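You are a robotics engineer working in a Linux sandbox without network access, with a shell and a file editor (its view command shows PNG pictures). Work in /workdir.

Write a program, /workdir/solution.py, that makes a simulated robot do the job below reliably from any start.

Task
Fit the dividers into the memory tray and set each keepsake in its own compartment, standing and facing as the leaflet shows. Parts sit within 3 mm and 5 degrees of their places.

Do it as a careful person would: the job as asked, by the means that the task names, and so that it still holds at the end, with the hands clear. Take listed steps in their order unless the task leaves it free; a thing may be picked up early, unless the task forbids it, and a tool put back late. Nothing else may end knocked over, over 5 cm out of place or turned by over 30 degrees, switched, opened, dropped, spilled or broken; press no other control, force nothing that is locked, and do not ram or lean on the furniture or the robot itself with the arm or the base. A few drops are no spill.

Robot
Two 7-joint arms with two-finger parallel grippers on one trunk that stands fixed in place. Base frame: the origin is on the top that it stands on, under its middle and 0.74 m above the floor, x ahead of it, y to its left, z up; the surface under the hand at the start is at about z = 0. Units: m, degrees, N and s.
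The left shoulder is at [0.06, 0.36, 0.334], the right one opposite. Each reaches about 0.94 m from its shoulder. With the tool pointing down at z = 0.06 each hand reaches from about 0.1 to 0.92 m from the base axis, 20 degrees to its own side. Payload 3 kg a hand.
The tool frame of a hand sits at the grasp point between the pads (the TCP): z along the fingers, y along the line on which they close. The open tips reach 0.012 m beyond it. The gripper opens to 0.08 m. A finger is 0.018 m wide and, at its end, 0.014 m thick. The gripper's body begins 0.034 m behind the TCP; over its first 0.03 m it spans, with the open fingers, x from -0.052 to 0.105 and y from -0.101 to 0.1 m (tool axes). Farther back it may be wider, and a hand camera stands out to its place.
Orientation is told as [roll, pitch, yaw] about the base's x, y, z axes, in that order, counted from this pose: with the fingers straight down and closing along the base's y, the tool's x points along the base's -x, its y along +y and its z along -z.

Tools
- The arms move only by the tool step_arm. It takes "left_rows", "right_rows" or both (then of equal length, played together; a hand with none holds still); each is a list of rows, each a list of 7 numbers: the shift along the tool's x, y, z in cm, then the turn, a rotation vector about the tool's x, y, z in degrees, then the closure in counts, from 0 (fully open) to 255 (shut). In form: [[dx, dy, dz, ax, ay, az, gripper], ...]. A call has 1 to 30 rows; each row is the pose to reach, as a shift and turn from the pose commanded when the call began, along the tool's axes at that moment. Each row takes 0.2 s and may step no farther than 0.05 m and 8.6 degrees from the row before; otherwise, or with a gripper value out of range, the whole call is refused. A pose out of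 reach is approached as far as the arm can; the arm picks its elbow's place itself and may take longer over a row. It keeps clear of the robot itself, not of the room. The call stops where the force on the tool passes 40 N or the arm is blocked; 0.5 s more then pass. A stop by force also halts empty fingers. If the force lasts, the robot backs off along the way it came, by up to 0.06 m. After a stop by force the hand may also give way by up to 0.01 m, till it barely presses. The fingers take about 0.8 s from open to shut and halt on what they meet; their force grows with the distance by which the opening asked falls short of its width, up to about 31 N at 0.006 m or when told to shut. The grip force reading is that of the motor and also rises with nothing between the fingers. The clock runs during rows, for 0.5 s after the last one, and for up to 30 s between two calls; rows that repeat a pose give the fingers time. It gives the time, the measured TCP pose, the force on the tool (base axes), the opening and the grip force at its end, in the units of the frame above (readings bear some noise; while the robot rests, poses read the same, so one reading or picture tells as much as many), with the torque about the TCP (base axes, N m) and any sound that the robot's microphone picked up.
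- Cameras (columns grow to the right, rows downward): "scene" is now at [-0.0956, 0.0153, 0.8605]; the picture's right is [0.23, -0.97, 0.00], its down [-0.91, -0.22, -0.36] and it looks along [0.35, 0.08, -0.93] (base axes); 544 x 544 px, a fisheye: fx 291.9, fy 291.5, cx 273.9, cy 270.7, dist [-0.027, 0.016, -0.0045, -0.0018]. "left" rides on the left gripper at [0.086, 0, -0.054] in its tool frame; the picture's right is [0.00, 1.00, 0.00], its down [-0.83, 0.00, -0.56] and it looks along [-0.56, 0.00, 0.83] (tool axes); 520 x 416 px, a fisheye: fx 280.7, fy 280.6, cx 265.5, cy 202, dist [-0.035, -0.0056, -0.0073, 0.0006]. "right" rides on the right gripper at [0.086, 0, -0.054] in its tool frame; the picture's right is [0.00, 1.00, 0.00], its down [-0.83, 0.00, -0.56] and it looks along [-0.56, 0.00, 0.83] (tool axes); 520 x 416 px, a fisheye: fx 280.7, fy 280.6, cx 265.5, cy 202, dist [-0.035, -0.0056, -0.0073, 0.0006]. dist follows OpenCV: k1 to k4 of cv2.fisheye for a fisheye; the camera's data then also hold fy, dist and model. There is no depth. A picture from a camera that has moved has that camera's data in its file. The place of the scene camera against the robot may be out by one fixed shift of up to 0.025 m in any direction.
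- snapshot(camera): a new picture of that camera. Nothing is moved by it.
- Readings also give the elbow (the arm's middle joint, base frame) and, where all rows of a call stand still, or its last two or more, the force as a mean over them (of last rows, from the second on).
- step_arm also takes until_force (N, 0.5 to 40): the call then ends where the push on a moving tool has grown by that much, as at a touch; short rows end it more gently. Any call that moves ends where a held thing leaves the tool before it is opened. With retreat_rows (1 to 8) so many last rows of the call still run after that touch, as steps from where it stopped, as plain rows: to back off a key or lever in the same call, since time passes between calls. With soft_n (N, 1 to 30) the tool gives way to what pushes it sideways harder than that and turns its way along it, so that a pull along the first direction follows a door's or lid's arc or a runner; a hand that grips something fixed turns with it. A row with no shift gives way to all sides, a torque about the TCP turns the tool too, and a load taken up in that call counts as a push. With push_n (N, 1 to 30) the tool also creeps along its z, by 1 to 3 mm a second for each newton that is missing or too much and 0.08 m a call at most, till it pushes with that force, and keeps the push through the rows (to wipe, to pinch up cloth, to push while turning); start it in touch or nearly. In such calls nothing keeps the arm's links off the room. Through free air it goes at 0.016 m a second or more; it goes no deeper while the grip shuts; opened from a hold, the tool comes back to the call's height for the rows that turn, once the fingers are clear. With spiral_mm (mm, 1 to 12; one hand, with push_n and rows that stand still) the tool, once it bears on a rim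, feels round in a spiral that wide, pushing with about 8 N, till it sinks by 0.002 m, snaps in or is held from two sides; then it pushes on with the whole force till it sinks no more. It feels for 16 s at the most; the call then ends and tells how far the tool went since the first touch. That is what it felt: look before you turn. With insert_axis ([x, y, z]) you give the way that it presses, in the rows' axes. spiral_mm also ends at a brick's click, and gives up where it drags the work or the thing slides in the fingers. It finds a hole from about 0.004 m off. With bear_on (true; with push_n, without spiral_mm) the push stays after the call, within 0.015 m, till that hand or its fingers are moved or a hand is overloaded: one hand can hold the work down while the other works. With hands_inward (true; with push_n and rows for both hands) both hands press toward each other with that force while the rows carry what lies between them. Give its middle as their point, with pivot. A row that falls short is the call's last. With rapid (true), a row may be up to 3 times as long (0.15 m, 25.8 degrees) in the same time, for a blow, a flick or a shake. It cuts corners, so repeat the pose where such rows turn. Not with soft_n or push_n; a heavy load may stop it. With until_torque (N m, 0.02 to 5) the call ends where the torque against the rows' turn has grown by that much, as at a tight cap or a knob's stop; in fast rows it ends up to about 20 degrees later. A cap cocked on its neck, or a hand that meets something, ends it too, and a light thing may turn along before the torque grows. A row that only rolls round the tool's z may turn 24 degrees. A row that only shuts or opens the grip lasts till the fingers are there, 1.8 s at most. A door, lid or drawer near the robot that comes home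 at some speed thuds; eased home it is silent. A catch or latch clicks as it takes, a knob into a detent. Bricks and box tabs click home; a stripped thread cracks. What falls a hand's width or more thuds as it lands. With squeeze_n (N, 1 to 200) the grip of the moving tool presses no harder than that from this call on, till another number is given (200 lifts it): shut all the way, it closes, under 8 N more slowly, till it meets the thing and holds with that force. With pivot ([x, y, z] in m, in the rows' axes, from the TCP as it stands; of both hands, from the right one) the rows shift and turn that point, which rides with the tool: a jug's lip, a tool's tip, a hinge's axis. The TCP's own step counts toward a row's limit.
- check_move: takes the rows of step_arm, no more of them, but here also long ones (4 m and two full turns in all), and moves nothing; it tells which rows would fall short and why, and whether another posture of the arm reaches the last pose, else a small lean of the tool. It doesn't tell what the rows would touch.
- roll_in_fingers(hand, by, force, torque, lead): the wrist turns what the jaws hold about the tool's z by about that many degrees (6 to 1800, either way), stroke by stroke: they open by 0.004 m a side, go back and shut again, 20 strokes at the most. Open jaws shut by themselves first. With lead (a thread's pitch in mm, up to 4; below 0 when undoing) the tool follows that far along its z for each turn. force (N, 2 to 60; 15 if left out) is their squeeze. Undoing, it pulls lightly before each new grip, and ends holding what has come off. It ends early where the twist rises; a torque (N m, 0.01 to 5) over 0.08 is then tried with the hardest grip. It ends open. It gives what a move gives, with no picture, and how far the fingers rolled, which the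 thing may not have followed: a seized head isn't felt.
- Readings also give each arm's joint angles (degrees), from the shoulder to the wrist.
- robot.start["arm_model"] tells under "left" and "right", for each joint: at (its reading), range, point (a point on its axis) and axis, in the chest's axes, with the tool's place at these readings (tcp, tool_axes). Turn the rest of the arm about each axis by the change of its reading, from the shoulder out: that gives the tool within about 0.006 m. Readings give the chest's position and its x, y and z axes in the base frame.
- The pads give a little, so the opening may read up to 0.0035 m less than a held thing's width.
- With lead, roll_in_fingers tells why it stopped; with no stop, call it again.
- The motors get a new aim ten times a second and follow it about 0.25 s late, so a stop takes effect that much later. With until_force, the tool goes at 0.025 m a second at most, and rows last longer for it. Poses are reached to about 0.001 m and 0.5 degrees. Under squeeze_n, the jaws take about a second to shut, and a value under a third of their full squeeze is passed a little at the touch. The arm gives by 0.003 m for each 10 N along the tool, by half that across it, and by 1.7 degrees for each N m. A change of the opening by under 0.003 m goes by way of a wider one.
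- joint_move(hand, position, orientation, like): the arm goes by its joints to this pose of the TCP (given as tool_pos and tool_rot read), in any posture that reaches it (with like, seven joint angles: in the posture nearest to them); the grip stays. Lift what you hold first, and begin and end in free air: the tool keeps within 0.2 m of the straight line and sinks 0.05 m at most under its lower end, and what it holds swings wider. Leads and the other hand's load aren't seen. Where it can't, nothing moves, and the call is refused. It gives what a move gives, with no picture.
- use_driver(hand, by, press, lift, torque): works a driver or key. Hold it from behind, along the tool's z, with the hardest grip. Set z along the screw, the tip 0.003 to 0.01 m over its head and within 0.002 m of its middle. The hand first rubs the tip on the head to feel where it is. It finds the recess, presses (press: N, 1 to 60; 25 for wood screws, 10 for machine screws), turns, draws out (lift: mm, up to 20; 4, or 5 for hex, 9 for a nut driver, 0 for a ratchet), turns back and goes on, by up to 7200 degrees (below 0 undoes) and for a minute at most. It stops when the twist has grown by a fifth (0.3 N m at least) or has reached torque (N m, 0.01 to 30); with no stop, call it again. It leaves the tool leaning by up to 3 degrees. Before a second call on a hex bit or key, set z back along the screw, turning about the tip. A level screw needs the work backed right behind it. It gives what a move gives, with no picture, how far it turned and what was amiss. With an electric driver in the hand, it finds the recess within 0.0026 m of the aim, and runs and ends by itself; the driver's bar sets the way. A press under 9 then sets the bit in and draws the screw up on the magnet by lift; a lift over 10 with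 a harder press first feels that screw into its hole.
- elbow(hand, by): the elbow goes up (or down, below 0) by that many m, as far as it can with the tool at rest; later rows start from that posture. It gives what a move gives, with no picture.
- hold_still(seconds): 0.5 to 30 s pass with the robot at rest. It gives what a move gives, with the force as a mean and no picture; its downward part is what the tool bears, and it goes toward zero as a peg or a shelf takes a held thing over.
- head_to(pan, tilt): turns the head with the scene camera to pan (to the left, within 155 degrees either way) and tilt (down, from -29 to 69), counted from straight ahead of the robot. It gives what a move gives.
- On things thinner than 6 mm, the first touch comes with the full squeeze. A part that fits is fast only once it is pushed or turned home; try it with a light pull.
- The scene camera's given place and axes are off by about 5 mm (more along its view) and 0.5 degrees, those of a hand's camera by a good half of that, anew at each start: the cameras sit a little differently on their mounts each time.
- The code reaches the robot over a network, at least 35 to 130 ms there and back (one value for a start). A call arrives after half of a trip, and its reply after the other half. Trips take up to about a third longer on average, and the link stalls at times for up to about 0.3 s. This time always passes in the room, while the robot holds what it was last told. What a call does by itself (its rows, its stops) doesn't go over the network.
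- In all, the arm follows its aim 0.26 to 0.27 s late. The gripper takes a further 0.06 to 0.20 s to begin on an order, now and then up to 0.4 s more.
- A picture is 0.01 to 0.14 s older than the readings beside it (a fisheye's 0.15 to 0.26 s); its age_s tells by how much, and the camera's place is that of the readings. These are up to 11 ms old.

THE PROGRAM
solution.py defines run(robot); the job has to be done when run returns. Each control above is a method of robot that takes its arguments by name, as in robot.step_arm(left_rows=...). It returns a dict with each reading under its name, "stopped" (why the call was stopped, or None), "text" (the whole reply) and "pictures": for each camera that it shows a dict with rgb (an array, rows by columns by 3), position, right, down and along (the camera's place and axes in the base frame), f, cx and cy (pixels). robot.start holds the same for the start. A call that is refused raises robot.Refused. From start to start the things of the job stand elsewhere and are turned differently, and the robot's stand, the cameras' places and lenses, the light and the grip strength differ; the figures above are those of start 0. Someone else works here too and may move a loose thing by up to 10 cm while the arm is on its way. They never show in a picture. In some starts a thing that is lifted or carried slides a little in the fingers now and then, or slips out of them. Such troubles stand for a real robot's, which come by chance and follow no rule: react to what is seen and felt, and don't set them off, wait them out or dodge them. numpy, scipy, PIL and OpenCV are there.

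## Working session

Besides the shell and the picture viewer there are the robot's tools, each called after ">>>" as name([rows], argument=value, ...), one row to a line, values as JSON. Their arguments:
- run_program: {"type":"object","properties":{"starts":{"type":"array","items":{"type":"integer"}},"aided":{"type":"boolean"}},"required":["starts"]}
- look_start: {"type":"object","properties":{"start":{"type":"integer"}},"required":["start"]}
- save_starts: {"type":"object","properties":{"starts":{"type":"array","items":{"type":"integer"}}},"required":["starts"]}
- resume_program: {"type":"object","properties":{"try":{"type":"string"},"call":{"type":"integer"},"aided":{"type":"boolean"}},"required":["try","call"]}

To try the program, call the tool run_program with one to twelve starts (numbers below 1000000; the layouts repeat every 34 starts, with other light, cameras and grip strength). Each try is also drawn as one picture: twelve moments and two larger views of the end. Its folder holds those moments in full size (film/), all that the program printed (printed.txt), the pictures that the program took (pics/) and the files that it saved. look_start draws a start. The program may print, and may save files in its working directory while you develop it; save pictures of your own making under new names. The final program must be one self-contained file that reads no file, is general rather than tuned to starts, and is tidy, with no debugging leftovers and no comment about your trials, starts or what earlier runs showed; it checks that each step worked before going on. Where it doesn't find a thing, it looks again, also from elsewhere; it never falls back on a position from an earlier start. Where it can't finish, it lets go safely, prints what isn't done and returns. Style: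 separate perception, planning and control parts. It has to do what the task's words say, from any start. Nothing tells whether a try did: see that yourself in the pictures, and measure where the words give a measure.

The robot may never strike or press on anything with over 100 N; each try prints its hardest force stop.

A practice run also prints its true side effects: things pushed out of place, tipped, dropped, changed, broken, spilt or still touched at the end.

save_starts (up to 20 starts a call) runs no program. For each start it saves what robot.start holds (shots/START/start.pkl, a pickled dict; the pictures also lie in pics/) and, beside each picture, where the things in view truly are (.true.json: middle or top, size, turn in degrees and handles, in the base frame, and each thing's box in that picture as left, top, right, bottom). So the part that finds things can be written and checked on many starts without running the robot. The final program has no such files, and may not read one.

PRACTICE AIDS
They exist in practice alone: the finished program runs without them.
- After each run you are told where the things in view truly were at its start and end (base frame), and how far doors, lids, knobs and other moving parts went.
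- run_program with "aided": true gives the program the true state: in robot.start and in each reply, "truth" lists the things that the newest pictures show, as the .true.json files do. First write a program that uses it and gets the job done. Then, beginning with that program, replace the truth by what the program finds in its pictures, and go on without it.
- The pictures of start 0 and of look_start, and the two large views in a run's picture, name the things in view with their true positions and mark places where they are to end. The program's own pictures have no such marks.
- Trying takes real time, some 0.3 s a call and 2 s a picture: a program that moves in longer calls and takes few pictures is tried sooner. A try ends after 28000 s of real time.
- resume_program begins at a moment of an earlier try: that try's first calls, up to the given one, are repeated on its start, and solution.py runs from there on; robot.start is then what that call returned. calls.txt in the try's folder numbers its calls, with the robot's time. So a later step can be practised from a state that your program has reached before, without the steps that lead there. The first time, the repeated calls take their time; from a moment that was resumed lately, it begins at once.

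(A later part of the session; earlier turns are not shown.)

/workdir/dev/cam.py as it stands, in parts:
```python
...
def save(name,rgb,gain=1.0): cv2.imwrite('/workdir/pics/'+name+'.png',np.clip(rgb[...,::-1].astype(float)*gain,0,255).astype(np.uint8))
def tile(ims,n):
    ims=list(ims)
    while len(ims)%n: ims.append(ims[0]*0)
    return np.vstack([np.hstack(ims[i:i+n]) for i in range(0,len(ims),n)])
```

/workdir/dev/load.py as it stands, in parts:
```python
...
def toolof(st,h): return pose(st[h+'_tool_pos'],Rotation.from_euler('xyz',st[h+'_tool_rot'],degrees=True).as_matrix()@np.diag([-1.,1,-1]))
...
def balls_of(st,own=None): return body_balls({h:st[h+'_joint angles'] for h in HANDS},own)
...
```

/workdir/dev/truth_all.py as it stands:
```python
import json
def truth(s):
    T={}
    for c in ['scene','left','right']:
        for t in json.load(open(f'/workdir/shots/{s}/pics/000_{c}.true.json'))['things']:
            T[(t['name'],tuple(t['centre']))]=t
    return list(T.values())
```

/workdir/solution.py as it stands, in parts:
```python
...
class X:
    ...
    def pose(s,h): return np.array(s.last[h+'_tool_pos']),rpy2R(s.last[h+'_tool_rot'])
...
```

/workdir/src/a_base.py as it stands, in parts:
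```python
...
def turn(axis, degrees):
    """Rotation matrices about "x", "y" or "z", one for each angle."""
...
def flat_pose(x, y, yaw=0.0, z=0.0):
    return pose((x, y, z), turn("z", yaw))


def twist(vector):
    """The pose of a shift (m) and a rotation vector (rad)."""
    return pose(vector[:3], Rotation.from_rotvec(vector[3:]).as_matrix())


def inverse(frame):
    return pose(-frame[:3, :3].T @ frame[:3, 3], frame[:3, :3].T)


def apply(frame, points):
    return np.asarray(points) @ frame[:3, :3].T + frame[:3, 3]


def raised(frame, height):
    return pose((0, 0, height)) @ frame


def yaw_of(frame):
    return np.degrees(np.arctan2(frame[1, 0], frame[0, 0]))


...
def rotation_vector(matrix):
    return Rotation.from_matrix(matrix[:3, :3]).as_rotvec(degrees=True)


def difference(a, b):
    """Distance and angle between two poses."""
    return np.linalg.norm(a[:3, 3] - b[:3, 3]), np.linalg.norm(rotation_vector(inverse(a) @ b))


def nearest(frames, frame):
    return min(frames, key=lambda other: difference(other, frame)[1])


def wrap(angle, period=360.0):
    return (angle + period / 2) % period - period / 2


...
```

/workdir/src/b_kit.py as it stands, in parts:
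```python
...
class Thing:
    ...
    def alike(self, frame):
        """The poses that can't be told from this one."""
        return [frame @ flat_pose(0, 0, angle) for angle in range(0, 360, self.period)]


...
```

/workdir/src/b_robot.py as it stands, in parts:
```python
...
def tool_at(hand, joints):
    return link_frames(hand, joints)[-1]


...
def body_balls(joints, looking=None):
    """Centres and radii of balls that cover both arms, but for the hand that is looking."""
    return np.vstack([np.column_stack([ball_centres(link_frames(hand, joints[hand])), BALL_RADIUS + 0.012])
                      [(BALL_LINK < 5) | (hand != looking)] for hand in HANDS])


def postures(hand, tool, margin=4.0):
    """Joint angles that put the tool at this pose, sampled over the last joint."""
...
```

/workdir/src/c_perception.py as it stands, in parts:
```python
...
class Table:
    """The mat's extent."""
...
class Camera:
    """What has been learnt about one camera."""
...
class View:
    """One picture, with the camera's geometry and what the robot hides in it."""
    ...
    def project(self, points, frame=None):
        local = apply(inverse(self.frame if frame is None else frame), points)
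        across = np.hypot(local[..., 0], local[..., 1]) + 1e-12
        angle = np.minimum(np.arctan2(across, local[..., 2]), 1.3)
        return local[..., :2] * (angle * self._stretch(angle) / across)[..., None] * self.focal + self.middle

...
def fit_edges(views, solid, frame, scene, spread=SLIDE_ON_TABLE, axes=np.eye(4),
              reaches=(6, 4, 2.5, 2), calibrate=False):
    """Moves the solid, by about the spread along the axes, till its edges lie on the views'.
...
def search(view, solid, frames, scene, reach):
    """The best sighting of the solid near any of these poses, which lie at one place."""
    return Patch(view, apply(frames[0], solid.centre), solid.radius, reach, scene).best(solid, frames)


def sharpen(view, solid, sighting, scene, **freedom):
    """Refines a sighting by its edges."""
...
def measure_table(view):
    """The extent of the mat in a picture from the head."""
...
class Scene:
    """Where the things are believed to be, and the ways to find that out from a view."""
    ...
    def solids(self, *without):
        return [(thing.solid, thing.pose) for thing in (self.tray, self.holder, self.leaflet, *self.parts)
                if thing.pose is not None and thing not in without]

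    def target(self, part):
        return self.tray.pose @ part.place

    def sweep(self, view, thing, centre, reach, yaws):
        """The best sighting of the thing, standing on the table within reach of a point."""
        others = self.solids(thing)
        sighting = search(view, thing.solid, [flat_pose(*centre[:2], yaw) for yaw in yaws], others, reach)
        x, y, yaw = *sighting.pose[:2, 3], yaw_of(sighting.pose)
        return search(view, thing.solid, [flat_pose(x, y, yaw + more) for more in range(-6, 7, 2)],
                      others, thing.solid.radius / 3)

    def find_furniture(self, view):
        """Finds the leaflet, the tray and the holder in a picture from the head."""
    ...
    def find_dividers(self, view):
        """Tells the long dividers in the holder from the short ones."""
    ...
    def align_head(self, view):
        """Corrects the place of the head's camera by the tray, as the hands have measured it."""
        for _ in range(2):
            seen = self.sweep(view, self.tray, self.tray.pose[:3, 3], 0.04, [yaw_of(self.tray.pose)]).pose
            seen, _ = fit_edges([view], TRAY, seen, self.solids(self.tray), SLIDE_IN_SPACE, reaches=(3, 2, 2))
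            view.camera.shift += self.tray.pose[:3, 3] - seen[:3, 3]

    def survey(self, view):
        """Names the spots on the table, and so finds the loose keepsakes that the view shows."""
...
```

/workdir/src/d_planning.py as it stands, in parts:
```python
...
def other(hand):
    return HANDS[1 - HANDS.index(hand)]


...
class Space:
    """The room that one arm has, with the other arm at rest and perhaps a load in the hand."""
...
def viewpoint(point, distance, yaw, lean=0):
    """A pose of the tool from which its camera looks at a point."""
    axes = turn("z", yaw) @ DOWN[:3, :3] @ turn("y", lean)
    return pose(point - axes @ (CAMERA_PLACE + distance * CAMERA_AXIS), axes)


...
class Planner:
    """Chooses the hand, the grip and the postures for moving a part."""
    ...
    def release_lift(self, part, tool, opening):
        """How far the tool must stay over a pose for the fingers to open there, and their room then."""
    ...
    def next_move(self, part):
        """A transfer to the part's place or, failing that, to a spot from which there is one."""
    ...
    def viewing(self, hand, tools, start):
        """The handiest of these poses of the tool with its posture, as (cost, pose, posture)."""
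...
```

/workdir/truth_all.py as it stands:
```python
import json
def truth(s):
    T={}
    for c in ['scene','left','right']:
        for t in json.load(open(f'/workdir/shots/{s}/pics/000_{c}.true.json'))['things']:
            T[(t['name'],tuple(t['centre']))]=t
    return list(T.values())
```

```bash
cd /workdir; cat > src/e_control.py <<'E'


# ======================================================================================
# Control
# ======================================================================================

class Setback(Exception):
    """A step didn't go as it should."""


JOINT_STRIDE = np.array([45, 35, 45, 45, 60, 60, 170])   # the most that one move by joints may cover
SHUT = 255


class Arms:
    """Moves the robot and keeps its latest readings."""

    def __init__(self, robot):
        self.robot, self.readings = robot, dict(robot.start)
        self.closure = dict.fromkeys(HANDS, 0)
        self.aim = {hand: self.tool(hand) for hand in HANDS}   # the pose that rows count from

    def call(self, control, **arguments):
        try:
            reply = getattr(self.robot, control)(**arguments)
        except self.robot.Refused as refusal:
            raise Setback(f"{control} was refused: {refusal}") from refusal
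        self.readings.update(reply)
        return reply

    def tool(self, hand):
        axes = Rotation.from_euler("xyz", self.readings[f"{hand}_tool_rot"], degrees=True).as_matrix()
        return pose(self.readings[f"{hand}_tool_pos"], axes) @ DOWN

    def joints(self, hand):
        return np.array(self.readings[f"{hand}_joint angles"])

    def opening(self, hand):
        return self.readings[f"{hand}_grip_width"]

    def wrench(self, hand):
        """Force and torque on the tool."""
        return np.array([*self.readings[f"{hand}_force"], *self.readings[f"{hand}_moment"]])

    def picture(self, camera):
        return self.call("snapshot", camera=camera)["pictures"][camera]

    def _rows(self, hand, poses):
        shifts = [inverse(self.aim[hand]) @ frame for frame in poses]
        return {f"{hand}_rows": [[*map(float, shift[:3, 3] * 100), *map(float, rotation_vector(shift)),
                                  self.closure[hand]] for shift in shifts]}

    def line(self, hand, target, step=0.03):
        """Poses along the straight way to the target."""
        shift = inverse(self.aim[hand]) @ target
        vector = np.array([*shift[:3, 3], *np.radians(rotation_vector(shift))])
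        distance, angle = difference(self.aim[hand], target)
        count = int(np.clip(np.ceil(max(distance / step, angle / 7)), 1, 27))
        return [self.aim[hand] @ twist(vector * (k + 1) / count) for k in range(count)]

    def follow(self, hand, poses, **guards):
        """Goes through the poses; tells whether the tool was stopped on the way."""
        stopped = self.call("step_arm", **self._rows(hand, poses), **guards)["stopped"]
        self.aim[hand] = self.tool(hand) if stopped else poses[-1]
        return bool(stopped)

    def move(self, hand, target, step=0.03, **guards):
        return self.follow(hand, self.line(hand, target, step), **guards)

    def can_reach(self, hand, target):
        reply = self.call("check_move", **self._rows(hand, self.line(hand, target)))
        return not any("fall short" in key for key in reply)

    def settle(self, hand, target, tolerance=0.5 * MM, tries=2):
        """Goes to a pose in free air, corrects what the readings show amiss, and comes to rest."""
        for _ in range(tries):
            self.aim[hand] = self.tool(hand)
            if self.follow(hand, [*self.line(hand, target), target, target]):
                raise Setback("the hand was stopped in free air")
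            distance, angle = difference(self.tool(hand), target)
            if distance + 0.1 * np.radians(angle) < tolerance:
                break

    def grip(self, hand, opening=None):
        """Opens the fingers this wide, or shuts them."""
        self.closure[hand] = SHUT if opening is None else int(round(SHUT * (1 - min(opening / FULL_OPENING, 1))))
        self.follow(hand, [self.aim[hand]])

    def travel(self, hand, path):
        """Goes by the joints through a list of postures."""
        for goal in path:
            start = self.joints(hand)
            strides = int(np.ceil(np.max(np.abs(goal - start) / JOINT_STRIDE)))
            for joints in np.linspace(start, goal, strides + 1)[1:]:
                tool = tool_at(hand, joints)
                angles = Rotation.from_matrix((tool @ DOWN)[:3, :3]).as_euler("xyz", degrees=True)
                reply = self.call("joint_move", hand=hand, position=tool[:3, 3].tolist(),
                                  orientation=angles.tolist(), like=joints.tolist())
                self.aim[hand] = self.tool(hand)
                if reply["stopped"] or np.abs(self.joints(hand) - joints).max() > 20:
                    raise Setback(f"the {hand} arm didn't get where it was sent")
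E
cat > src/f_task.py <<'E'


# ======================================================================================
# The job
# ======================================================================================

class Job:
    def __init__(self, robot):
        self.arms, self.scene = Arms(robot), Scene()
        self.planner = Planner(self.scene)
        self.cameras = {name: Camera() for name in ("scene", *HANDS)}

    # ---- getting about and looking

    def look(self, name):
        picture = self.arms.picture(name)
        balls = body_balls({hand: self.arms.joints(hand) for hand in HANDS}, looking=name)
        hand = (self.arms.tool(name), self.arms.opening(name)) if name in HANDS else ()
        return View(picture, self.cameras[name], self.scene.table, balls, *hand)

    def travel(self, hand, joints, load=None):
        space = Space(self.scene, hand, self.arms.joints(other(hand)), load)
        path = space.path(self.arms.joints(hand), joints)
        if path is None:
            raise Setback(f"there is no clear way for the {hand} arm")
        self.arms.travel(hand, path)

    def park(self, hand):
        if np.abs(self.arms.joints(hand) - PARKED).max() > 5:
            self.travel(hand, PARKED)

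    def go(self, hand, joints, tool, load=None):
        self.park(other(hand))
        self.travel(hand, joints, load)
        self.arms.settle(hand, tool, tries=1)

    def overview(self):
        for hand in HANDS:
            self.park(hand)
        return self.look("scene")

    def calibrate(self, hand):
        """Measures the tray and the mount of the hand's camera from several sides."""
        tray, views = self.scene.tray, []
        for x, y, heading, lean in ((60, 45, -70, 0), (-60, 45, 0, -25), (-60, -45, 70, 0), (60, -45, 0, 0)):
            point = apply(tray.pose, np.array([x, y, RIM]) * MM)
            tools = [viewpoint(point, 0.24, heading + yaw, lean) for yaw in range(-60, 61, 20)]
            _, tool, joints = self.planner.viewing(hand, tools, self.arms.joints(hand))
            if tool is not None:
                self.go(hand, joints, tool)
                views.append(self.look(hand))
        seen = self.scene.sweep(views[0], tray, tray.pose[:3, 3], 0.05, [yaw_of(tray.pose)])
        tray.pose, share = fit_edges(views, TRAY, seen.pose, self.scene.solids(tray),
                                     reaches=(9, 6, 4, 2.5, 2), calibrate=True)
        self.cameras[hand].calibrated = True
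        print(hand, len(views), "calibrated", share, tray.pose[:2, 3], yaw_of(tray.pose), self.cameras[hand].mount_error[:3, 3] * 1000, rotation_vector(self.cameras[hand].mount_error))

    def take_stock(self):
        self.arms.call("head_to", pan=0, tilt=69)
        view = self.overview()
        self.scene.table = view.table = measure_table(view)
        self.scene.find_furniture(view)
        for hand in HANDS:
            self.calibrate(hand)
        self.scene.align_head(view)
        self.scene.table = view.table = measure_table(view)
        measured = self.scene.tray.pose
        self.scene.find_furniture(view)
        self.scene.tray.pose = measured
        self.scene.find_dividers(view)
        self.scene.survey(view)

    def refit(self, view, thing, reach=0.015):
        others = self.scene.solids(thing)
        frames = [thing.pose] if thing.period == ROUND or thing.solid.radius > 0.08 else [
            thing.pose @ flat_pose(0, 0, yaw) for yaw in range(0, thing.period, 8)]
        sighting = search(view, thing.solid, frames, others, reach)
        sighting = sharpen(view, thing.solid, sighting, others)
        print("  see", thing.name, (sighting.pose[:3, 3] * 1000).round(1), round(yaw_of(sighting.pose), 2), f"c{sighting.clarity:.1f} v{sighting.visible:.2f} e{sighting.edge_share:.2f}")
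        thing.pose = sighting.pose
        return sighting

    def in_hand(self, view, part, held):
        tool = view.tool
        frame, share = fit_edges([view], part.solid, tool @ held, self.scene.solids(part), SLIDE_IN_FINGERS, tool, reaches=(10, 6, 3, 2))
        change = inverse(tool) @ frame @ inverse(held)
        print("  held", ((inverse(tool) @ frame)[:3, 3] - held[:3, 3]).round(4) * 1000, rotation_vector(change).round(2), f"e{share:.2f}")
        part.pose = frame
        return inverse(tool) @ frame

    def pick(self, part, move):
        hand, arms = move.hand, self.arms
        self.go(hand, move.pick.joints, raised(move.pick.frame @ move.hold, HOVER))
        arms.grip(hand, FULL_OPENING)
        self.refit(self.look(hand), part, 0.02)
        frame = nearest(part.alike(part.pose), move.pick.frame)
        tool = frame @ move.hold
        arms.grip(hand, move.pick.opening)
        if not arms.can_reach(hand, tool):
            raise Setback("out of reach " + arms.readings["text"])
        arms.settle(hand, raised(tool, 0.04), tries=1)
        stopped = arms.move(hand, tool, 0.005, until_force=6)
        before = arms.tool(hand)
        arms.grip(hand)
        print("  gripped", stopped, arms.opening(hand), ((inverse(tool) @ before)[:3, 3] * 1000).round(1), arms.wrench(hand).round(2))
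        held = inverse(move.hold)
        arms.move(hand, raised(tool, 0.02), 0.005)
        arms.settle(hand, raised(tool, HOVER), tries=1)
        part.pose = arms.tool(hand) @ held
        return self.in_hand(self.look(hand), part, held)

    def place(self, part, move, held):
        hand, arms = move.hand, self.arms
        self.go(hand, move.place.joints, raised(move.place.frame @ move.hold, HOVER), apply(held, part.solid.corners))
        view = self.look(hand)
        part.pose = view.tool @ held
        self.refit(view, self.scene.tray)
        held = self.in_hand(view, part, held)
        seat = nearest(part.alike(self.scene.target(part)), move.place.frame) if move.final else move.place.frame
        if not arms.can_reach(hand, seat @ inverse(held)):
            raise Setback("out of reach " + arms.readings["text"])
        if part.is_divider and move.final:
            self.insert(part, hand, seat, held)
        else:
            tool = seat @ inverse(held)
            lift, _ = self.planner.release_lift(part, tool, move.place.opening)
            arms.settle(hand, raised(tool, lift + 0.03))
            stopped = arms.move(hand, raised(tool, lift + 0.003), 0.004, until_force=4)
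            stopped2 = arms.move(hand, raised(tool, lift if lift else -0.002), 0.0005, until_force=2.5)
            print("  down", lift, stopped, stopped2, ((arms.tool(hand) - tool)[:3, 3] * 1000).round(1), arms.wrench(hand).round(2))
        arms.grip(hand, move.place.opening)
        print("  released", arms.opening(hand), arms.wrench(hand).round(2))
        arms.move(hand, raised(arms.aim[hand], 0.025), 0.005)
        arms.settle(hand, raised(seat @ move.hold, HOVER), tries=1)
        arms.grip(hand, FULL_OPENING)
        part.pose = seat
        view = self.look(hand)
        self.refit(view, self.scene.tray)
        self.refit(view, part, 0.006)
        error = inverse(self.scene.target(part)) @ part.pose
        print("  error", (error[:3, 3] * 1000).round(1), round(wrap(yaw_of(error), part.period), 1))
        part.fitted = move.final

    def insert(self, part, hand, seat, held):
        arms, half = self.arms, part.solid.high[0]

        def tool_for(near, far, near_side=0.0, far_side=0.0, along=0.0):
            axes = turn("z", np.degrees((far_side - near_side) * MM / (2 * half))) @ turn("y", np.degrees((near - far) * MM / (2 * half)))
            return seat @ pose((along * MM - half, near_side * MM, near * MM), axes) @ pose((half, 0, 0)) @ inverse(held)

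        def report(tag, stopped=None):
            now = inverse(seat) @ arms.tool(hand) @ held
            ends = apply(now, [(-half, 0, 0), (half, 0, 0)]) - [(-half, 0, 0), (half, 0, 0)]
            w = (arms.wrench(hand) - zero).reshape(2, 3) @ seat[:3, :3]
            print("  ", tag, stopped, (ends * 1000).round(2).ravel(), w[0].round(1), w[1].round(2))

        zero = 0
        arms.settle(hand, tool_for(29, 37), tries=1)
        view = self.look(hand)
        part.pose = view.tool @ held
        self.refit(view, self.scene.tray)
        held = self.in_hand(view, part, held)
        seat = nearest(part.alike(self.scene.target(part)), seat)
        arms.settle(hand, tool_for(26, 34), 0.3 * MM, tries=3)
        zero = arms.wrench(hand)
        report("over")
        report("near in", arms.move(hand, tool_for(20.5, 28.5), 0.0005, until_force=2.5))
        self.look(hand)
        report("far in", arms.follow(hand, [tool_for(20.5, far) for far in np.linspace(28, 20.5, 12)], until_force=2.5))
        report("down", arms.move(hand, tool_for(13, 13), 0.001, until_force=4))
        report("down", arms.move(hand, tool_for(2, 2), 0.001, until_force=4))
        report("home", arms.move(hand, tool_for(-2, -2), 0.0005, until_force=5))

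    def run(self):
        self.take_stock()
        for part in self.scene.parts:
            while not part.fitted:
                move = self.planner.next_move(part) if part.pose is not None else None
                if move is None:
                    print("no plan", part.name)
                    break
                print(part.name, move.hand, round(move.cost, 1), move.final, move.grip)
                self.place(part, move, self.pick(part, move))


def run(robot):
    Job(robot).run()
E
cat > dev/wrap.py <<'E'


import pickle as _pk, time as _tm, traceback as _tb
np.set_printoptions(suppress=True, linewidth=200, precision=4)
_run = run
class _Rec:
    def __init__(s, r):
        s._r = r; s.start = r.start; s.Refused = r.Refused; s.log = [("start", {}, dict(r.start))]; s.t = {}
    def __getattr__(s, n):
        def f(**k):
            t = _tm.time()
            try:
                r = getattr(s._r, n)(**k)
            except s.Refused as e:
                s.log.append((n, k, "refused: " + str(e))); raise
            s.t[n] = s.t.get(n, 0) + _tm.time() - t
            s.log.append((n, k, dict(r))); return r
        return f
def run(robot):
    import builtins
    rec = _Rec(robot); t = _tm.time(); lines = []
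    globals()["print"] = lambda *a: lines.append(f"[{len(rec.log) - 1}] " + " ".join(map(str, a)))
    try:
        _run(rec)
    except Exception:
        lines.append(_tb.format_exc()); builtins.print(lines[-1][-600:])
    _pk.dump(rec.log, open("rec.pkl", "wb")); open("notes.txt", "w").write("\n".join(lines) + "\n")
    builtins.print(lines[-1][-200:], "| real", round(_tm.time() - t), {k: round(v) for k, v in rec.t.items()})
E
cat > build.sh <<'E'
#!/bin/sh
cd /workdir; cat src/*.py > solution.py; [ "$1" = final ] || cat dev/wrap.py $1 >> solution.py; python -m py_compile solution.py
E
chmod +x build.sh; ./build.sh; tail -n 4 /tmp/a.txt /tmp/b.txt | cut -c1-250
```

```text
==> /tmp/a.txt <==
12 l4 l4 l8(stage short divider [0.24 0.56] 0)<1,3> r4 l9 l5 r5 l6 r3 r7 r5 r5 r3 r2 r6 r5<1,2> 27
13 l5 l7<1,2> l8(stage short divider [0.23 0.55] 0)<1,3> l7<1,2> l10<1,2> l8 r5 r5 r3 l8 r5 r5 l9(stage beach hut [0.16 0.24] 20)<1,2> r3 r3 r6 r3 27
14 l3 l4 l9 l9 l6 l5 r5 l3 l5(stage boat [0.11 0.02] 20) l2 l5 l4(stage heart [ 0.06 -0.07] 20) l5 r3 l3 r5 r4 33
15 l5 l8<1,3> l10 l10<1,2> l9<1,2> l6 r3(stage star [0.1  0.02] 50) l6 r2 r5 r5 l6 r3 r3 r5 r3(stage pail [0.58 0.04] 20) r3 37

==> /tmp/b.txt <==
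29 l7<1,3> l8<1,3> l13<1,2> l9<1,2> l5 l7 r5<1,2> r2 r2<1,2> r5 l7 r3 l3(stage sand bottle [ 0.11 -0.06] 20) r3 r5 r3 30
30 l4 r3 r3 r3 r4 l6 l5 l2 l4 l6 l6 r3 r3 l7 r4 28
31 r3 r3 r3 r3 r3 l5 l7<1,2> r3 r7 l5 l7 l3 r3 l5 l2(stage pail [ 0.14 -0.2 ] 20)<1,2> l3 31
32 l4 l6<1,2> r5 l8<1,2> l7<1,2> r10 l5 l2 r8(stage boat [ 0.25 -0.42] 20)<1,2> l2 r6(stage compass [ 0.24 -0.62] 0)<1,2> l5 r12 r3(stage beach hut [ 0.51 -0.37] 0) l3 r8<1,2> r11 r3(stage pail [ 0.48 -0.45] 0) l3 40
```

>>> run_program(starts=[18])

```text
start 18: the program ran to its end; ended at 319 s after 219 calls; force stops 0; side effects: none; picture: runs/009_start18/film.png
truly, at the start (base frame, m): memory tray middle [0.331, 0.011, 0.017], turned -91.0 degrees; long divider middle [0.352, 0.362, 0.018], turned -57.0 degrees; long divider middle [0.387, 0.384, 0.018], turned -57.0 degrees; short divider middle [0.247, 0.293, 0.018], turned -57.0 degrees; short divider middle [0.282, 0.316, 0.018], turned -57.0 degrees; short divider middle [0.317, 0.339, 0.018], turned -57.0 degrees; beach photo block middle [0.236, -0.382, 0.009], turned -42.0 degrees; yellow star middle [0.511, 0.053, 0.008], turned -109.0 degrees; toy lighthouse middle [0.477, -0.188, 0.023], turned -168.0 degrees; toy boat middle [0.173, -0.147, 0.015], turned -73.0 degrees; brass compass middle [0.55, -0.304, 0.008], turned 171.0 degrees; heart keepsake middle [0.262, -0.188, 0.008], turned -169.0 degrees; toy beach hut middle [0.18, 0.082, 0.017], turned 119.0 degrees; sand bottle middle [0.495, -0.064, 0.021], turned 111.0 degrees; sunset photo block middle [0.301, -0.347, 0.009], turned -3.0 degrees; toy pail middle [0.361, -0.374, 0.014], turned 53.0 degrees
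truly, at the end (base frame, m): memory tray middle [0.331, 0.011, 0.017], turned -91.0 degrees; long divider middle [0.3, 0.012, 0.022], turned -91.0 degrees; long divider middle [0.362, 0.01, 0.022], turned -91.0 degrees; short divider middle [0.332, 0.073, 0.022], turned -1.0 degrees; short divider middle [0.331, 0.011, 0.022], turned -1.0 degrees; short divider middle [0.33, -0.051, 0.022], turned -1.0 degrees; beach photo block middle [0.236, -0.382, 0.009], turned -42.0 degrees; yellow star middle [0.511, 0.053, 0.008], turned -109.0 degrees; toy lighthouse middle [0.477, -0.188, 0.023], turned -168.0 degrees; toy boat middle [0.173, -0.147, 0.015], turned -73.0 degrees; brass compass middle [0.55, -0.304, 0.008], turned 171.0 degrees; heart keepsake middle [0.262, -0.188, 0.008], turned -169.0 degrees; toy beach hut middle [0.18, 0.082, 0.017], turned 119.0 degrees; sand bottle middle [0.495, -0.064, 0.021], turned 111.0 degrees; sunset photo block middle [0.301, -0.347, 0.009], turned -3.0 degrees; toy pail middle [0.361, -0.374, 0.014], turned 53.0 degrees
  File "solution.py", line 1385, in run
    Job(robot).run()
    ~~~~~~~~~~~~~~^^
  File "solution.py", line 1381, in run
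    self.place(part, move, self.pick(part, move))
                           ~~~~~~~~~^^^^^^^^^^^^
  File "solution.py", line 1298, in pick
    raise Setback("out of reach " + arms.readings["text"])
<run_path>.Setback: out of reach left hand would fall short: row 2, 3 (row 2: the arm would meet the robot's body; short by 0.019 m and 1.0 degrees; no clear posture reaches the last pose from here; it does with the tool turned by [-11.0, 10.0, 0.0] degrees about the base axes)

he arm would meet the robot's body; short by 0.019 m and 1.0 degrees; no clear posture reaches the last pose from here; it does with the tool turned by [-11.0, 10.0, 0.0] degrees about the base axes)
 | real 314 {'head_to': 1, 'joint_move': 67, 'snapshot': 50, 'step_arm': 158, 'check_move': 5}
```

```bash
cd /workdir; head -120 runs/009_start18/notes.txt | cut -c1-200; tail -n 1 /tmp/a.txt /tmp/b.txt | cut -c1-300
```

```text
[22] left 4 calibrated 0.9273348519362187 [0.3318 0.0111] -91.00325229107281 [-0.8357  0.1144  1.7023] [-0.0321  0.0055 -0.0824]
[38] right 4 calibrated 0.9184885931558935 [0.3318 0.0111] -90.8622537291774 [ 0.6189 -1.9516  8.5382] [-0.2473 -0.0329 -0.0114]
[38] long divider right 3.5 True Grip(width=4, tips=12, angle=0, x=-47, y=0, cost=0)
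[44]   see long divider [387.2 384.8   6. ] 123.07 c2.9 v1.00 e0.97
[49]   gripped False 0.0031 [-0.  -0.2 -0.2] [-0.1  -0.3   0.1   0.02  0.    0.01]
[52]   held [ 0.3 -1.2  0.7] [-0.11 -0.15  0.55] e0.66
[57]   see tray [331.6  11.1   0. ] -90.85 c4.2 v0.76 e0.95
[57]   held [-0.   1.3  0.9] [-0.12  0.69 -0.63] e0.94
[60]   see tray [331.3  11.5   0. ] -90.85 c4.2 v0.60 e0.94
[60]   held [ 0.   0.2 -0.5] [ 0.04  0.03 -0.09] e0.94
[63]    over None [ 0.07  0.84 26.38 -0.05  0.07 34.02] [0. 0. 0.] [0. 0. 0.]
[64]    near in False [ 0.17  0.5  20.78  0.06  0.17 28.42] [-0.1 -0.9  1.1] [-0.02 -0.01  0.04]
[66]    far in False [-0.4   0.11 19.24 -0.41 -0.22 20.28] [-0.1  0.6  0. ] [-0.06 -0.    0.01]
[67]    down False [-0.51  0.3  12.94 -0.51 -0.03 13.98] [-0.7 -0.   1. ] [ 0.   -0.02  0.01]
[68]    down False [-0.11  0.31  1.24 -0.11 -0.02  2.28] [-0.8  0.3 -0.4] [ 0.01 -0.01  0.  ]
[69]    home False [-0.38  0.31 -0.51 -0.38 -0.02 -1.23] [-0.   0.5  2.6] [0.02 0.21 0.04]
[70]   released 0.0079 [-0.5  -0.4  -0.2   0.    0.01  0.  ]
[74]   see tray [331.6  11.2   0. ] -90.84 c4.2 v0.89 e0.91
[74]   see long divider [366.7  10.9  10. ] 88.98 c0.6 v1.00 e0.77
[74]   error [-0.2  4.1 -0. ] -0.2
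[74] long divider right 3.3 True Grip(width=4, tips=12, angle=0, x=-47, y=0, cost=0)
[79]   see long divider [352.2 361.6   6. ] 123.1 c2.8 v1.00 e0.97
[84]   gripped False 0.0032 [-0.4  0.4  0.9] [ 0.5   0.5   1.1   0.04 -0.01  0.01]
[87]   held [ 0.3 -2.5 -0.2] [ 0.37 -0.37  1.09] e0.55
[91]   see tray [331.6  11.6   0. ] -90.85 c4.1 v0.71 e0.91
[91]   held [1.  2.2 4.1] [ 0.05  3.69 -1.11] e0.96
[94]   see tray [331.6  11.4   0. ] -90.87 c4.1 v0.56 e0.97
[94]   held [0.  0.  0.1] [-0.11  0.19  0.03] e0.92
[97]    over None [ 0.62 -0.34 25.85  0.45  0.44 35.05] [0. 0. 0.] [0. 0. 0.]
[98]    near in False [ 0.22 -0.44 20.05  0.05  0.34 29.25] [ 1.  -0.3 -0.1] [-0.06 -0.01 -0.01]
[100]    far in False [-0.11  0.21 20.28 -0.12 -1.23 20.68] [ 0.3 -0.3 -1.5] [-0.01  0.02 -0.01]
[101]    down False [ 0.19  0.12 13.38  0.18 -0.86 13.78] [ 0.8 -0.7 -0.3] [-0.01 -0.02  0.03]
[102]    down False [ 0.54  0.42  2.02  0.53 -0.55  1.98] [-0.1 -0.4 -0.8] [-0.03 -0.    0.01]
[103]    home True [ 0.1   0.02 -0.44  0.1  -0.96 -0.92] [0.3 0.5 0.7] [-0.05  0.07  0.03]
[104]   released 0.0084 [-0.1   1.1   0.3   0.    0.05 -0.01]
[108]   see tray [331.6  11.1   0. ] -90.84 c4.1 v0.84 e0.89
[108]   see long divider [305.2  12.6  10. ] 89.08 c0.8 v1.00 e0.65
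[108]   error [-1.2  4.6  0. ] -0.1
[108] short divider right 2.6 True Grip(width=4, tips=12, angle=0, x=-16, y=0, cost=0)
[113]   see short divider [246.2 293.1   6. ] 123.02 c2.3 v1.00 e1.00
[118]   gripped False 0.0032 [ 0.4  0.1 -0.1] [-0.3   0.7   0.    0.02 -0.02 -0.01]
[121]   held [ 0.1 -0.4 -2.3] [-0.18  0.58  0.25] e0.76
[124]   see tray [331.6  11.2   0. ] -90.82 c4.0 v0.70 e0.92
[124]   held [-2.1  1.1 -4.5] [-1.57 -5.54 -0.16] e0.77
[127]   see tray [331.7  10.7   0. ] -90.79 c4.2 v0.41 e0.90
[127]   held [ 3.4 -1.8  7.6] [ 5.05  6.19 -0.07] e0.80
[130]    over None [-0.31 -0.37 25.84 -0.5  -0.18 34.32] [0. 0. 0.] [0. 0. 0.]
[131]    near in True [-0.52 -0.28 24.46 -0.74 -0.08 33.61] [ 0.5 -0.4  0.5] [-0.05 -0.02 -0.03]
[133]    far in True [-1.06 -0.48 24.95 -1.2  -0.29 32.44] [ 0.6 -0.2  1.8] [-0.02 -0.05 -0.02]
[134]    down True [-1.77 -0.06 24.69 -1.83 -1.85 29.2 ] [0.1 0.6 1.4] [-0.03  0.01 -0.02]
[135]    down True [-1.78 -1.06 22.69 -1.83 -0.55 27.2 ] [ 1.9 -2.   0.3] [-0.06 -0.03  0.09]
[136]    home True [-1.18 -1.   16.29 -1.23 -0.82 20.8 ] [ 1.  -0.7  0.9] [-0.06 -0.09  0.  ]
[137]   released 0.008 [ 0.3   0.1  -0.6   0.02  0.   -0.01]
[141]   see tray [331.4  10.8   0. ] -90.91 c4.1 v0.73 e0.89
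[141]   see short divider [314.2  73.4  10. ] 179.13 c0.8 v0.97 e0.38
[141]   error [-18.2   0.3  -0. ] 0.0
[141] short divider right 2.8 True Grip(width=4, tips=12, angle=0, x=-16, y=0, cost=0)
[145]   see short divider [281.7 316.1   6. ] 123.07 c2.6 v1.00 e1.00
[150]   gripped False 0.0032 [ 0.6 -0.1 -0.7] [ 0.2  -0.1   0.3   0.05 -0.01  0.02]
[153]   held [ -0.1   0.5 -10.9] [ 1.74 -0.9  -0.38] e0.79
[157]   see tray [331.8  11.    0. ] -90.94 c3.9 v0.73 e0.86
[157]   held [-0.1 -0.9  8. ] [-0.09 -1.7   0.3 ] e0.76
[160]   see tray [331.5  10.7   0. ] -90.91 c3.9 v0.54 e0.86
[160]   held [-0.2  0.8  0.7] [-2.38  0.19  0.12] e0.68
[163]    over None [ 0.64 -0.52 25.39  0.5  -0.88 32.69] [0. 0. 0.] [0. 0. 0.]
[164]    near in False [ 0.53 -0.23 20.19  0.39 -0.58 27.49] [-0.1 -0.5 -0.8] [0.02 0.   0.  ]
[166]    far in False [ 0.39 -0.06 20.44  0.39 -0.4  21.12] [ 0.1 -0.7 -0.7] [-0.01 -0.    0.  ]
[167]    down False [ 0.49 -0.02 12.04  0.49 -0.69 12.72] [-0.3 -0.5 -0.7] [-0.03 -0.02  0.01]
[168]    down True [ 0.13 -0.23  4.11  0.13 -0.9   5.11] [-1.1  0.8 -0.8] [-0.02 -0.07 -0.01]
[169]    home True [ 0.25 -0.44  1.58  0.25 -0.4   1.93] [0.3 0.3 0.3] [ 0.01 -0.16  0.04]
[170]   released 0.008 [-1.1   0.6  -0.7   0.    0.01  0.  ]
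[174]   see tray [331.4  10.9   0. ] -90.93 c4.0 v0.70 e0.89
[174]   see short divider [319.5   7.1  10. ] 179.16 c-0.4 v1.00 e0.65
[174]   error [-11.8  -4.    0. ] 0.1
[174] short divider right 3.2 True Grip(width=4, tips=12, angle=0, x=-16, y=0, cost=0)
[179]   see short divider [317.1 339.    6. ] 123.11 c2.7 v1.00 e1.00
[184]   gripped False 0.0027 [-0.3  0.4 -0.5] [-0.4   0.6   1.2   0.    0.    0.02]
[187]   held [ 0.6  0.5 -9.4] [ 1.78 -0.59 -0.49] e0.77
[191]   see tray [331.6  10.7   0. ] -91.05 c3.8 v0.62 e0.85
[191]   held [ 2.5 -1.2 13.7] [-0.01  3.66  0.49] e0.79
[194]   see tray [331.2  10.7   0. ] -91.02 c3.6 v0.42 e0.85
[194]   held [-0.6  0.3 -1.9] [-0.62 -1.1   0.05] e0.69
[197]    over None [-0.2   0.34 25.59 -0.31  0.53 32.31] [0. 0. 0.] [0. 0. 0.]
[198]    near in True [-0.2   0.34 24.39 -0.31  0.53 31.11] [-0.7  0.1  0.1] [-0.02 -0.02  0.07]
[200]    far in False [ 0.15  0.08 20.81  0.15 -0.78 21.56] [ 0.1 -1.4 -0.6] [-0.03 -0.04  0.21]
[201]    down True [-0.39 -0.25 15.97 -0.4  -1.77 17.05] [-1.7  0.8  2.3] [-0.01 -0.17  0.1 ]
[202]    down True [-0.49 -0.63 11.95 -0.49 -1.15 12.37] [-1.6  0.2  0.8] [-0.03 -0.13  0.01]
[203]    home True [-0.16 -0.17 11.13 -0.16 -0.69 12.54] [-2.5 -0.5  0.5] [-0.04 -0.14  0.07]
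[204]   released 0.0082 [-0.1   0.    1.   -0.02  0.    0.01]
[208]   see tray [331.2  10.6   0. ] -91.11 c3.7 v0.69 e0.81
[208]   see short divider [318.1 -55.2  10. ] 179.03 c-0.4 v1.00 e0.63
[208]   error [-11.8  -4.    0. ] 0.1
[208] beach photo left 8.8 True Grip(width=34, tips=10, angle=0, x=0, y=0, cost=0)
[217]   see beach photo [ 237.3 -382.1    0. ] -42.26 c3.3 v1.00 e0.68
Traceback (most recent call last):
  File "solution.py", line 1409, in run
    _run(rec)
    ~~~~^^^^^
  File "solution.py", line 1385, in run
    Job(robot).run()
    ~~~~~~~~~~~~~~^^
  File "solution.py", line 1381, in run
    self.place(part, move, self.pick(part, move))
                           ~~~~~~~~~^^^^^^^^^^^^
  File "solution.py", line 1298, in pick
    raise Setback("out of reach " + arms.readings["text"])
<run_path>.Setback: out of reach left hand would fall short: row 2, 3 (row 2: the arm would meet the robot's body; short by 0.019 m and 1.0 degrees; no clear posture reaches the last pose from here; i

==> /tmp/a.txt <==
16 l4 l4 [NONE short divider [0.11 0.03]] [NONE short divider [0.15 0.04]] l5 r7<1,2> r7(stage star [ 0.18 -0.52] 20)<1,3> l5 l3 r11<1,3> r11(stage compass [ 0.14 -0.44] 20)<1,3> l5 r8(stage heart [ 0.11 -0.56] 20)<1,3> l5 l4<1,2> r6(stage sand bottle [ 0.23 -0.61] 0)<2,4> l3 r4(stage sunset photo [

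==> /tmp/b.txt <==
33 r3 r3 r6<1,2> r3 r3 l5 r5 r2 r2 l5 l6 l7 l3 l6<1,2> l4 27
```

```bash
cd /workdir; python - <<'E'
s=open('dev/wrap.py').read()
s=s.replace('''    try:
        _run(rec)
''','''    look = Job.look
    def noted(job, name):
        view = look(job, name); sc = job.scene; c = view.camera
        rec.log[-1][2]["belief"] = dict(name=name, table=(sc.table.low, sc.table.high), camera=(c.mount_error.copy(), c.shift.copy(), c.tint.copy()),
            poses=[t.pose for t in (sc.tray, sc.holder, sc.leaflet, *sc.parts)], fitted=[p.fitted for p in sc.parts])
        return view
    Job.look = noted
    try:
        _run(rec)
''')
open('dev/wrap.py','w').write(s)
E
cat >> dev/load.py <<'E'
def rec(run):
    f=glob.glob(f'/workdir/runs/{int(run):03d}_*/rec.pkl')[0]; return pickle.load(open(f,'rb'))
def snaps(L): return [i for i,(n,k,r) in enumerate(L) if n=='snapshot']
def at(L,i):
    """scene and view as they were at snapshot i"""
    n,k,r=L[i]; name=k['camera']; sc=Scene(); cam=Camera()
    b=r.get('belief')
    if b:
        sc.table=Table(*b['table']); cam=Camera(*b['camera'])
        for t,p in zip((sc.tray,sc.holder,sc.leaflet,*sc.parts),b['poses']): t.pose=p
        for p,f in zip(sc.parts,b['fitted']): p.fitted=f
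    st={}
    for _,_,q in L[:i+1]:
        if isinstance(q,dict): st.update(q)
    hand=(toolof(st,name),st[name+'_grip_width']) if name in HANDS else ()
    return sc,View(r['pictures'][name],cam,sc.table,balls_of(st,name),*hand)
def pics(L,idx,n=3,name='m',gain=1.2):
    ims=[]
    for i in idx:
        im=np.clip(list(L[i][2]['pictures'].values())[0]['rgb']*gain,0,255).astype(np.uint8)
        im=cv2.resize(im,(520,416)).copy(); cv2.putText(im,str(i),(5,15),0,0.5,(255,255,0)); ims.append(im)
    save(name,tile(ims,n))
E
python - <<'E'
exec(open('/workdir/dev/load.py').read())
L=rec(9); print(L[44][2].keys()); pics(L,[52,87,91,121,124,127,132,153,191])
for i in (69,103,131,136): print(L[i][2]['stopped'], [l for l in L[i][2]['text'].split('\n') if 'sound' in l or 'heard' in l])
print({l.split(':')[0] for n,k,r in L[1:] for l in r['text'].split('\n')})
E
```

```text
dict_keys(['stopped', 'text', 'taken', 'pictures'])
None []
stopped in row 8 (right hand): the force on the tool changed by as much as was asked; the commanded pose now lies on the row's line, as far along as the tool got []
stopped in row 4 (right hand): the force on the tool changed by as much as was asked; the commanded pose now lies on the row's line, as far along as the tool got []
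stopped in row 10 (right hand): the force on the tool changed by as much as was asked; the commanded pose now lies on the row's line, as far along as the tool got []
{'right_elbow', 'right_tool_rot', 'left_tool_rot', 'taken', 'right_moment', 'chest position', 'stopped in row 7 (right hand)', 'left_tool_pos', 'stopped in row 2 (right hand)', 'head pan, tilt', 'right_joint angles', 'left_grasp_force', 'right_grasp_force', 'stopped in row 4 (right hand)', 'right_grip_width', 'left_grip_width', 'right_mean force', 'stopped in row 9 (right hand)', 'left_force', 'left hand would fall short', 'right_force', 'stopped in row 8 (right hand)', 'stopped in row 10 (right hand)', 'left_joint angles', 'left_elbow', "right joints allow a turn about the tool's z of", 'stopped in row 14 (right hand)', 'right_tool_pos', 't', 'left_mean force', 'left_moment', 'stopped in row 5 (right hand)', 'chest axes', 'every row is in reach', "left joints allow a turn about the tool's z of"}
```

View /workdir/pics/m.png

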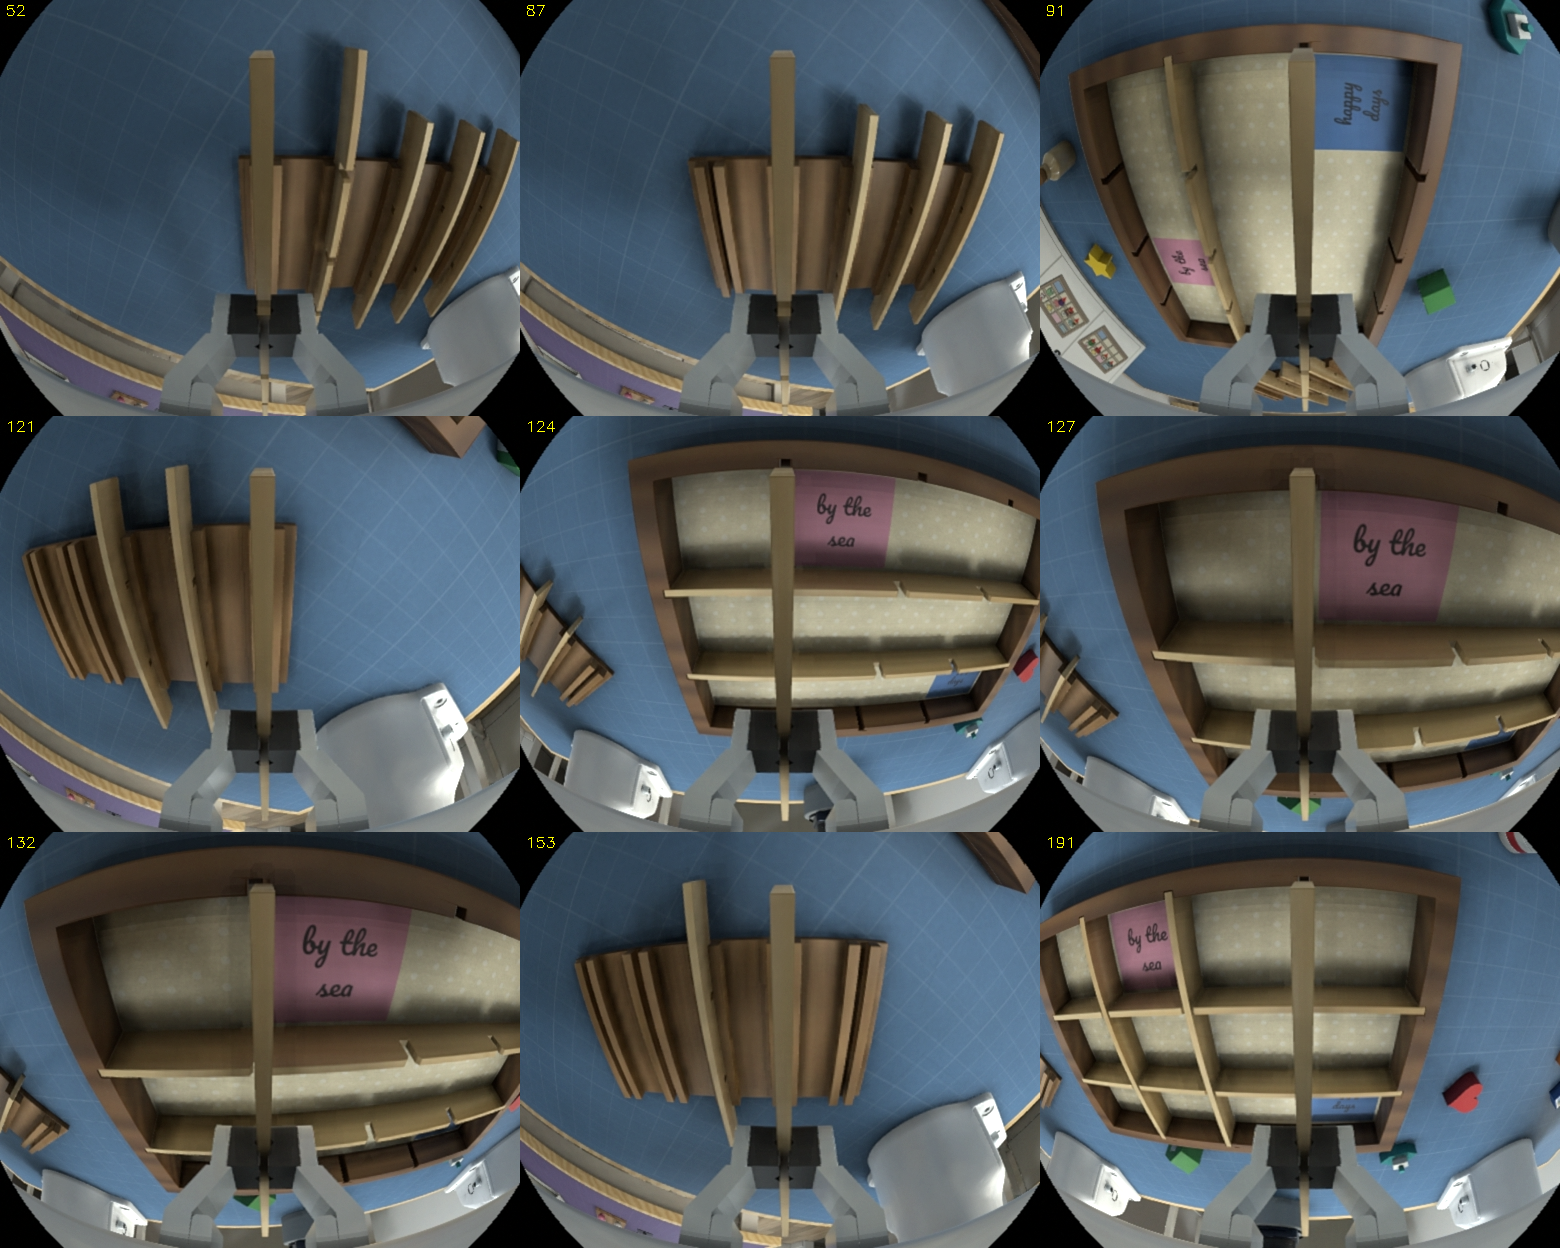

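```bash
cd /workdir; python - <<'E'
exec(open('/workdir/dev/load.py').read())
from cam import Cam
L=rec(9); ims=[]
def rect(i,o,ex,ey,w,h,res,g):
    sc,v=at(L,i); v.camera.mount_error=pose(np.array([0.6189,-1.9516,8.5382])*1e-3,Rotation.from_rotvec([-0.2473,-0.0329,-0.0114],degrees=True).as_matrix())
    if callable(o): o,ex,ey=o(v)
    u=(np.arange(int(round(w/res)))+.5)*res-w/2; vv=(np.arange(int(round(h/res)))+.5)*res-h/2
    P=np.array(o)+u[None,:,None]*np.array(ex)+vv[:,None,None]*np.array(ey); m=v.project(P).astype(np.float32)
    im=np.clip(cv2.remap(v.rgb,m[...,0],m[...,1],cv2.INTER_CUBIC)*g,0,255).astype(np.uint8)
    n=im.shape[0]; s=0.001/res
    for k in range(-int(w*500),int(w*500)+1):
        l=12 if k%5==0 else 5
        cv2.line(im,(int(im.shape[1]/2+k*s),0),(int(im.shape[1]/2+k*s),l),(255,0,0)); cv2.line(im,(0,int(n/2+k*s)),(l,int(n/2+k*s)),(255,0,0))
    return im
T=flat_pose(.3315,.011,-90.85)
ims.append(rect(87,lambda v:(apply(v.tool,[0.079,0,0]),v.tool[:3,1],-v.tool[:3,0]),0,0,.016,.016,.00004,2))
ims.append(rect(153,lambda v:(apply(v.tool,[0.079,0,0]),v.tool[:3,1],-v.tool[:3,0]),0,0,.016,.016,.00004,2))
ims.append(rect(127,apply(T,[0,.091,.034]),T[:3,0],-T[:3,1],.016,.016,.00004,3))
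ims.append(rect(132,apply(T,[0,.091,.034]),T[:3,0],-T[:3,1],.016,.016,.00004,3))
D=flat_pose(.2817,.3161,123.07,.006)
for sg in (1,-1): ims.append(rect(121,apply(D,[sg*.09,0,.012]),D[:3,0],[0,0,-1],.04,.04,.0001,2.2))
ims.append(rect(132,apply(T,[0,.031,.025]),T[:3,0],[0,0,-1],.04,.04,.0001,2))
ims.append(rect(191,apply(T,[-.062,.091,.034]),T[:3,0],-T[:3,1],.016,.016,.00004,2))
save('m',tile(ims,4))
E
```

```text
(no output)
```

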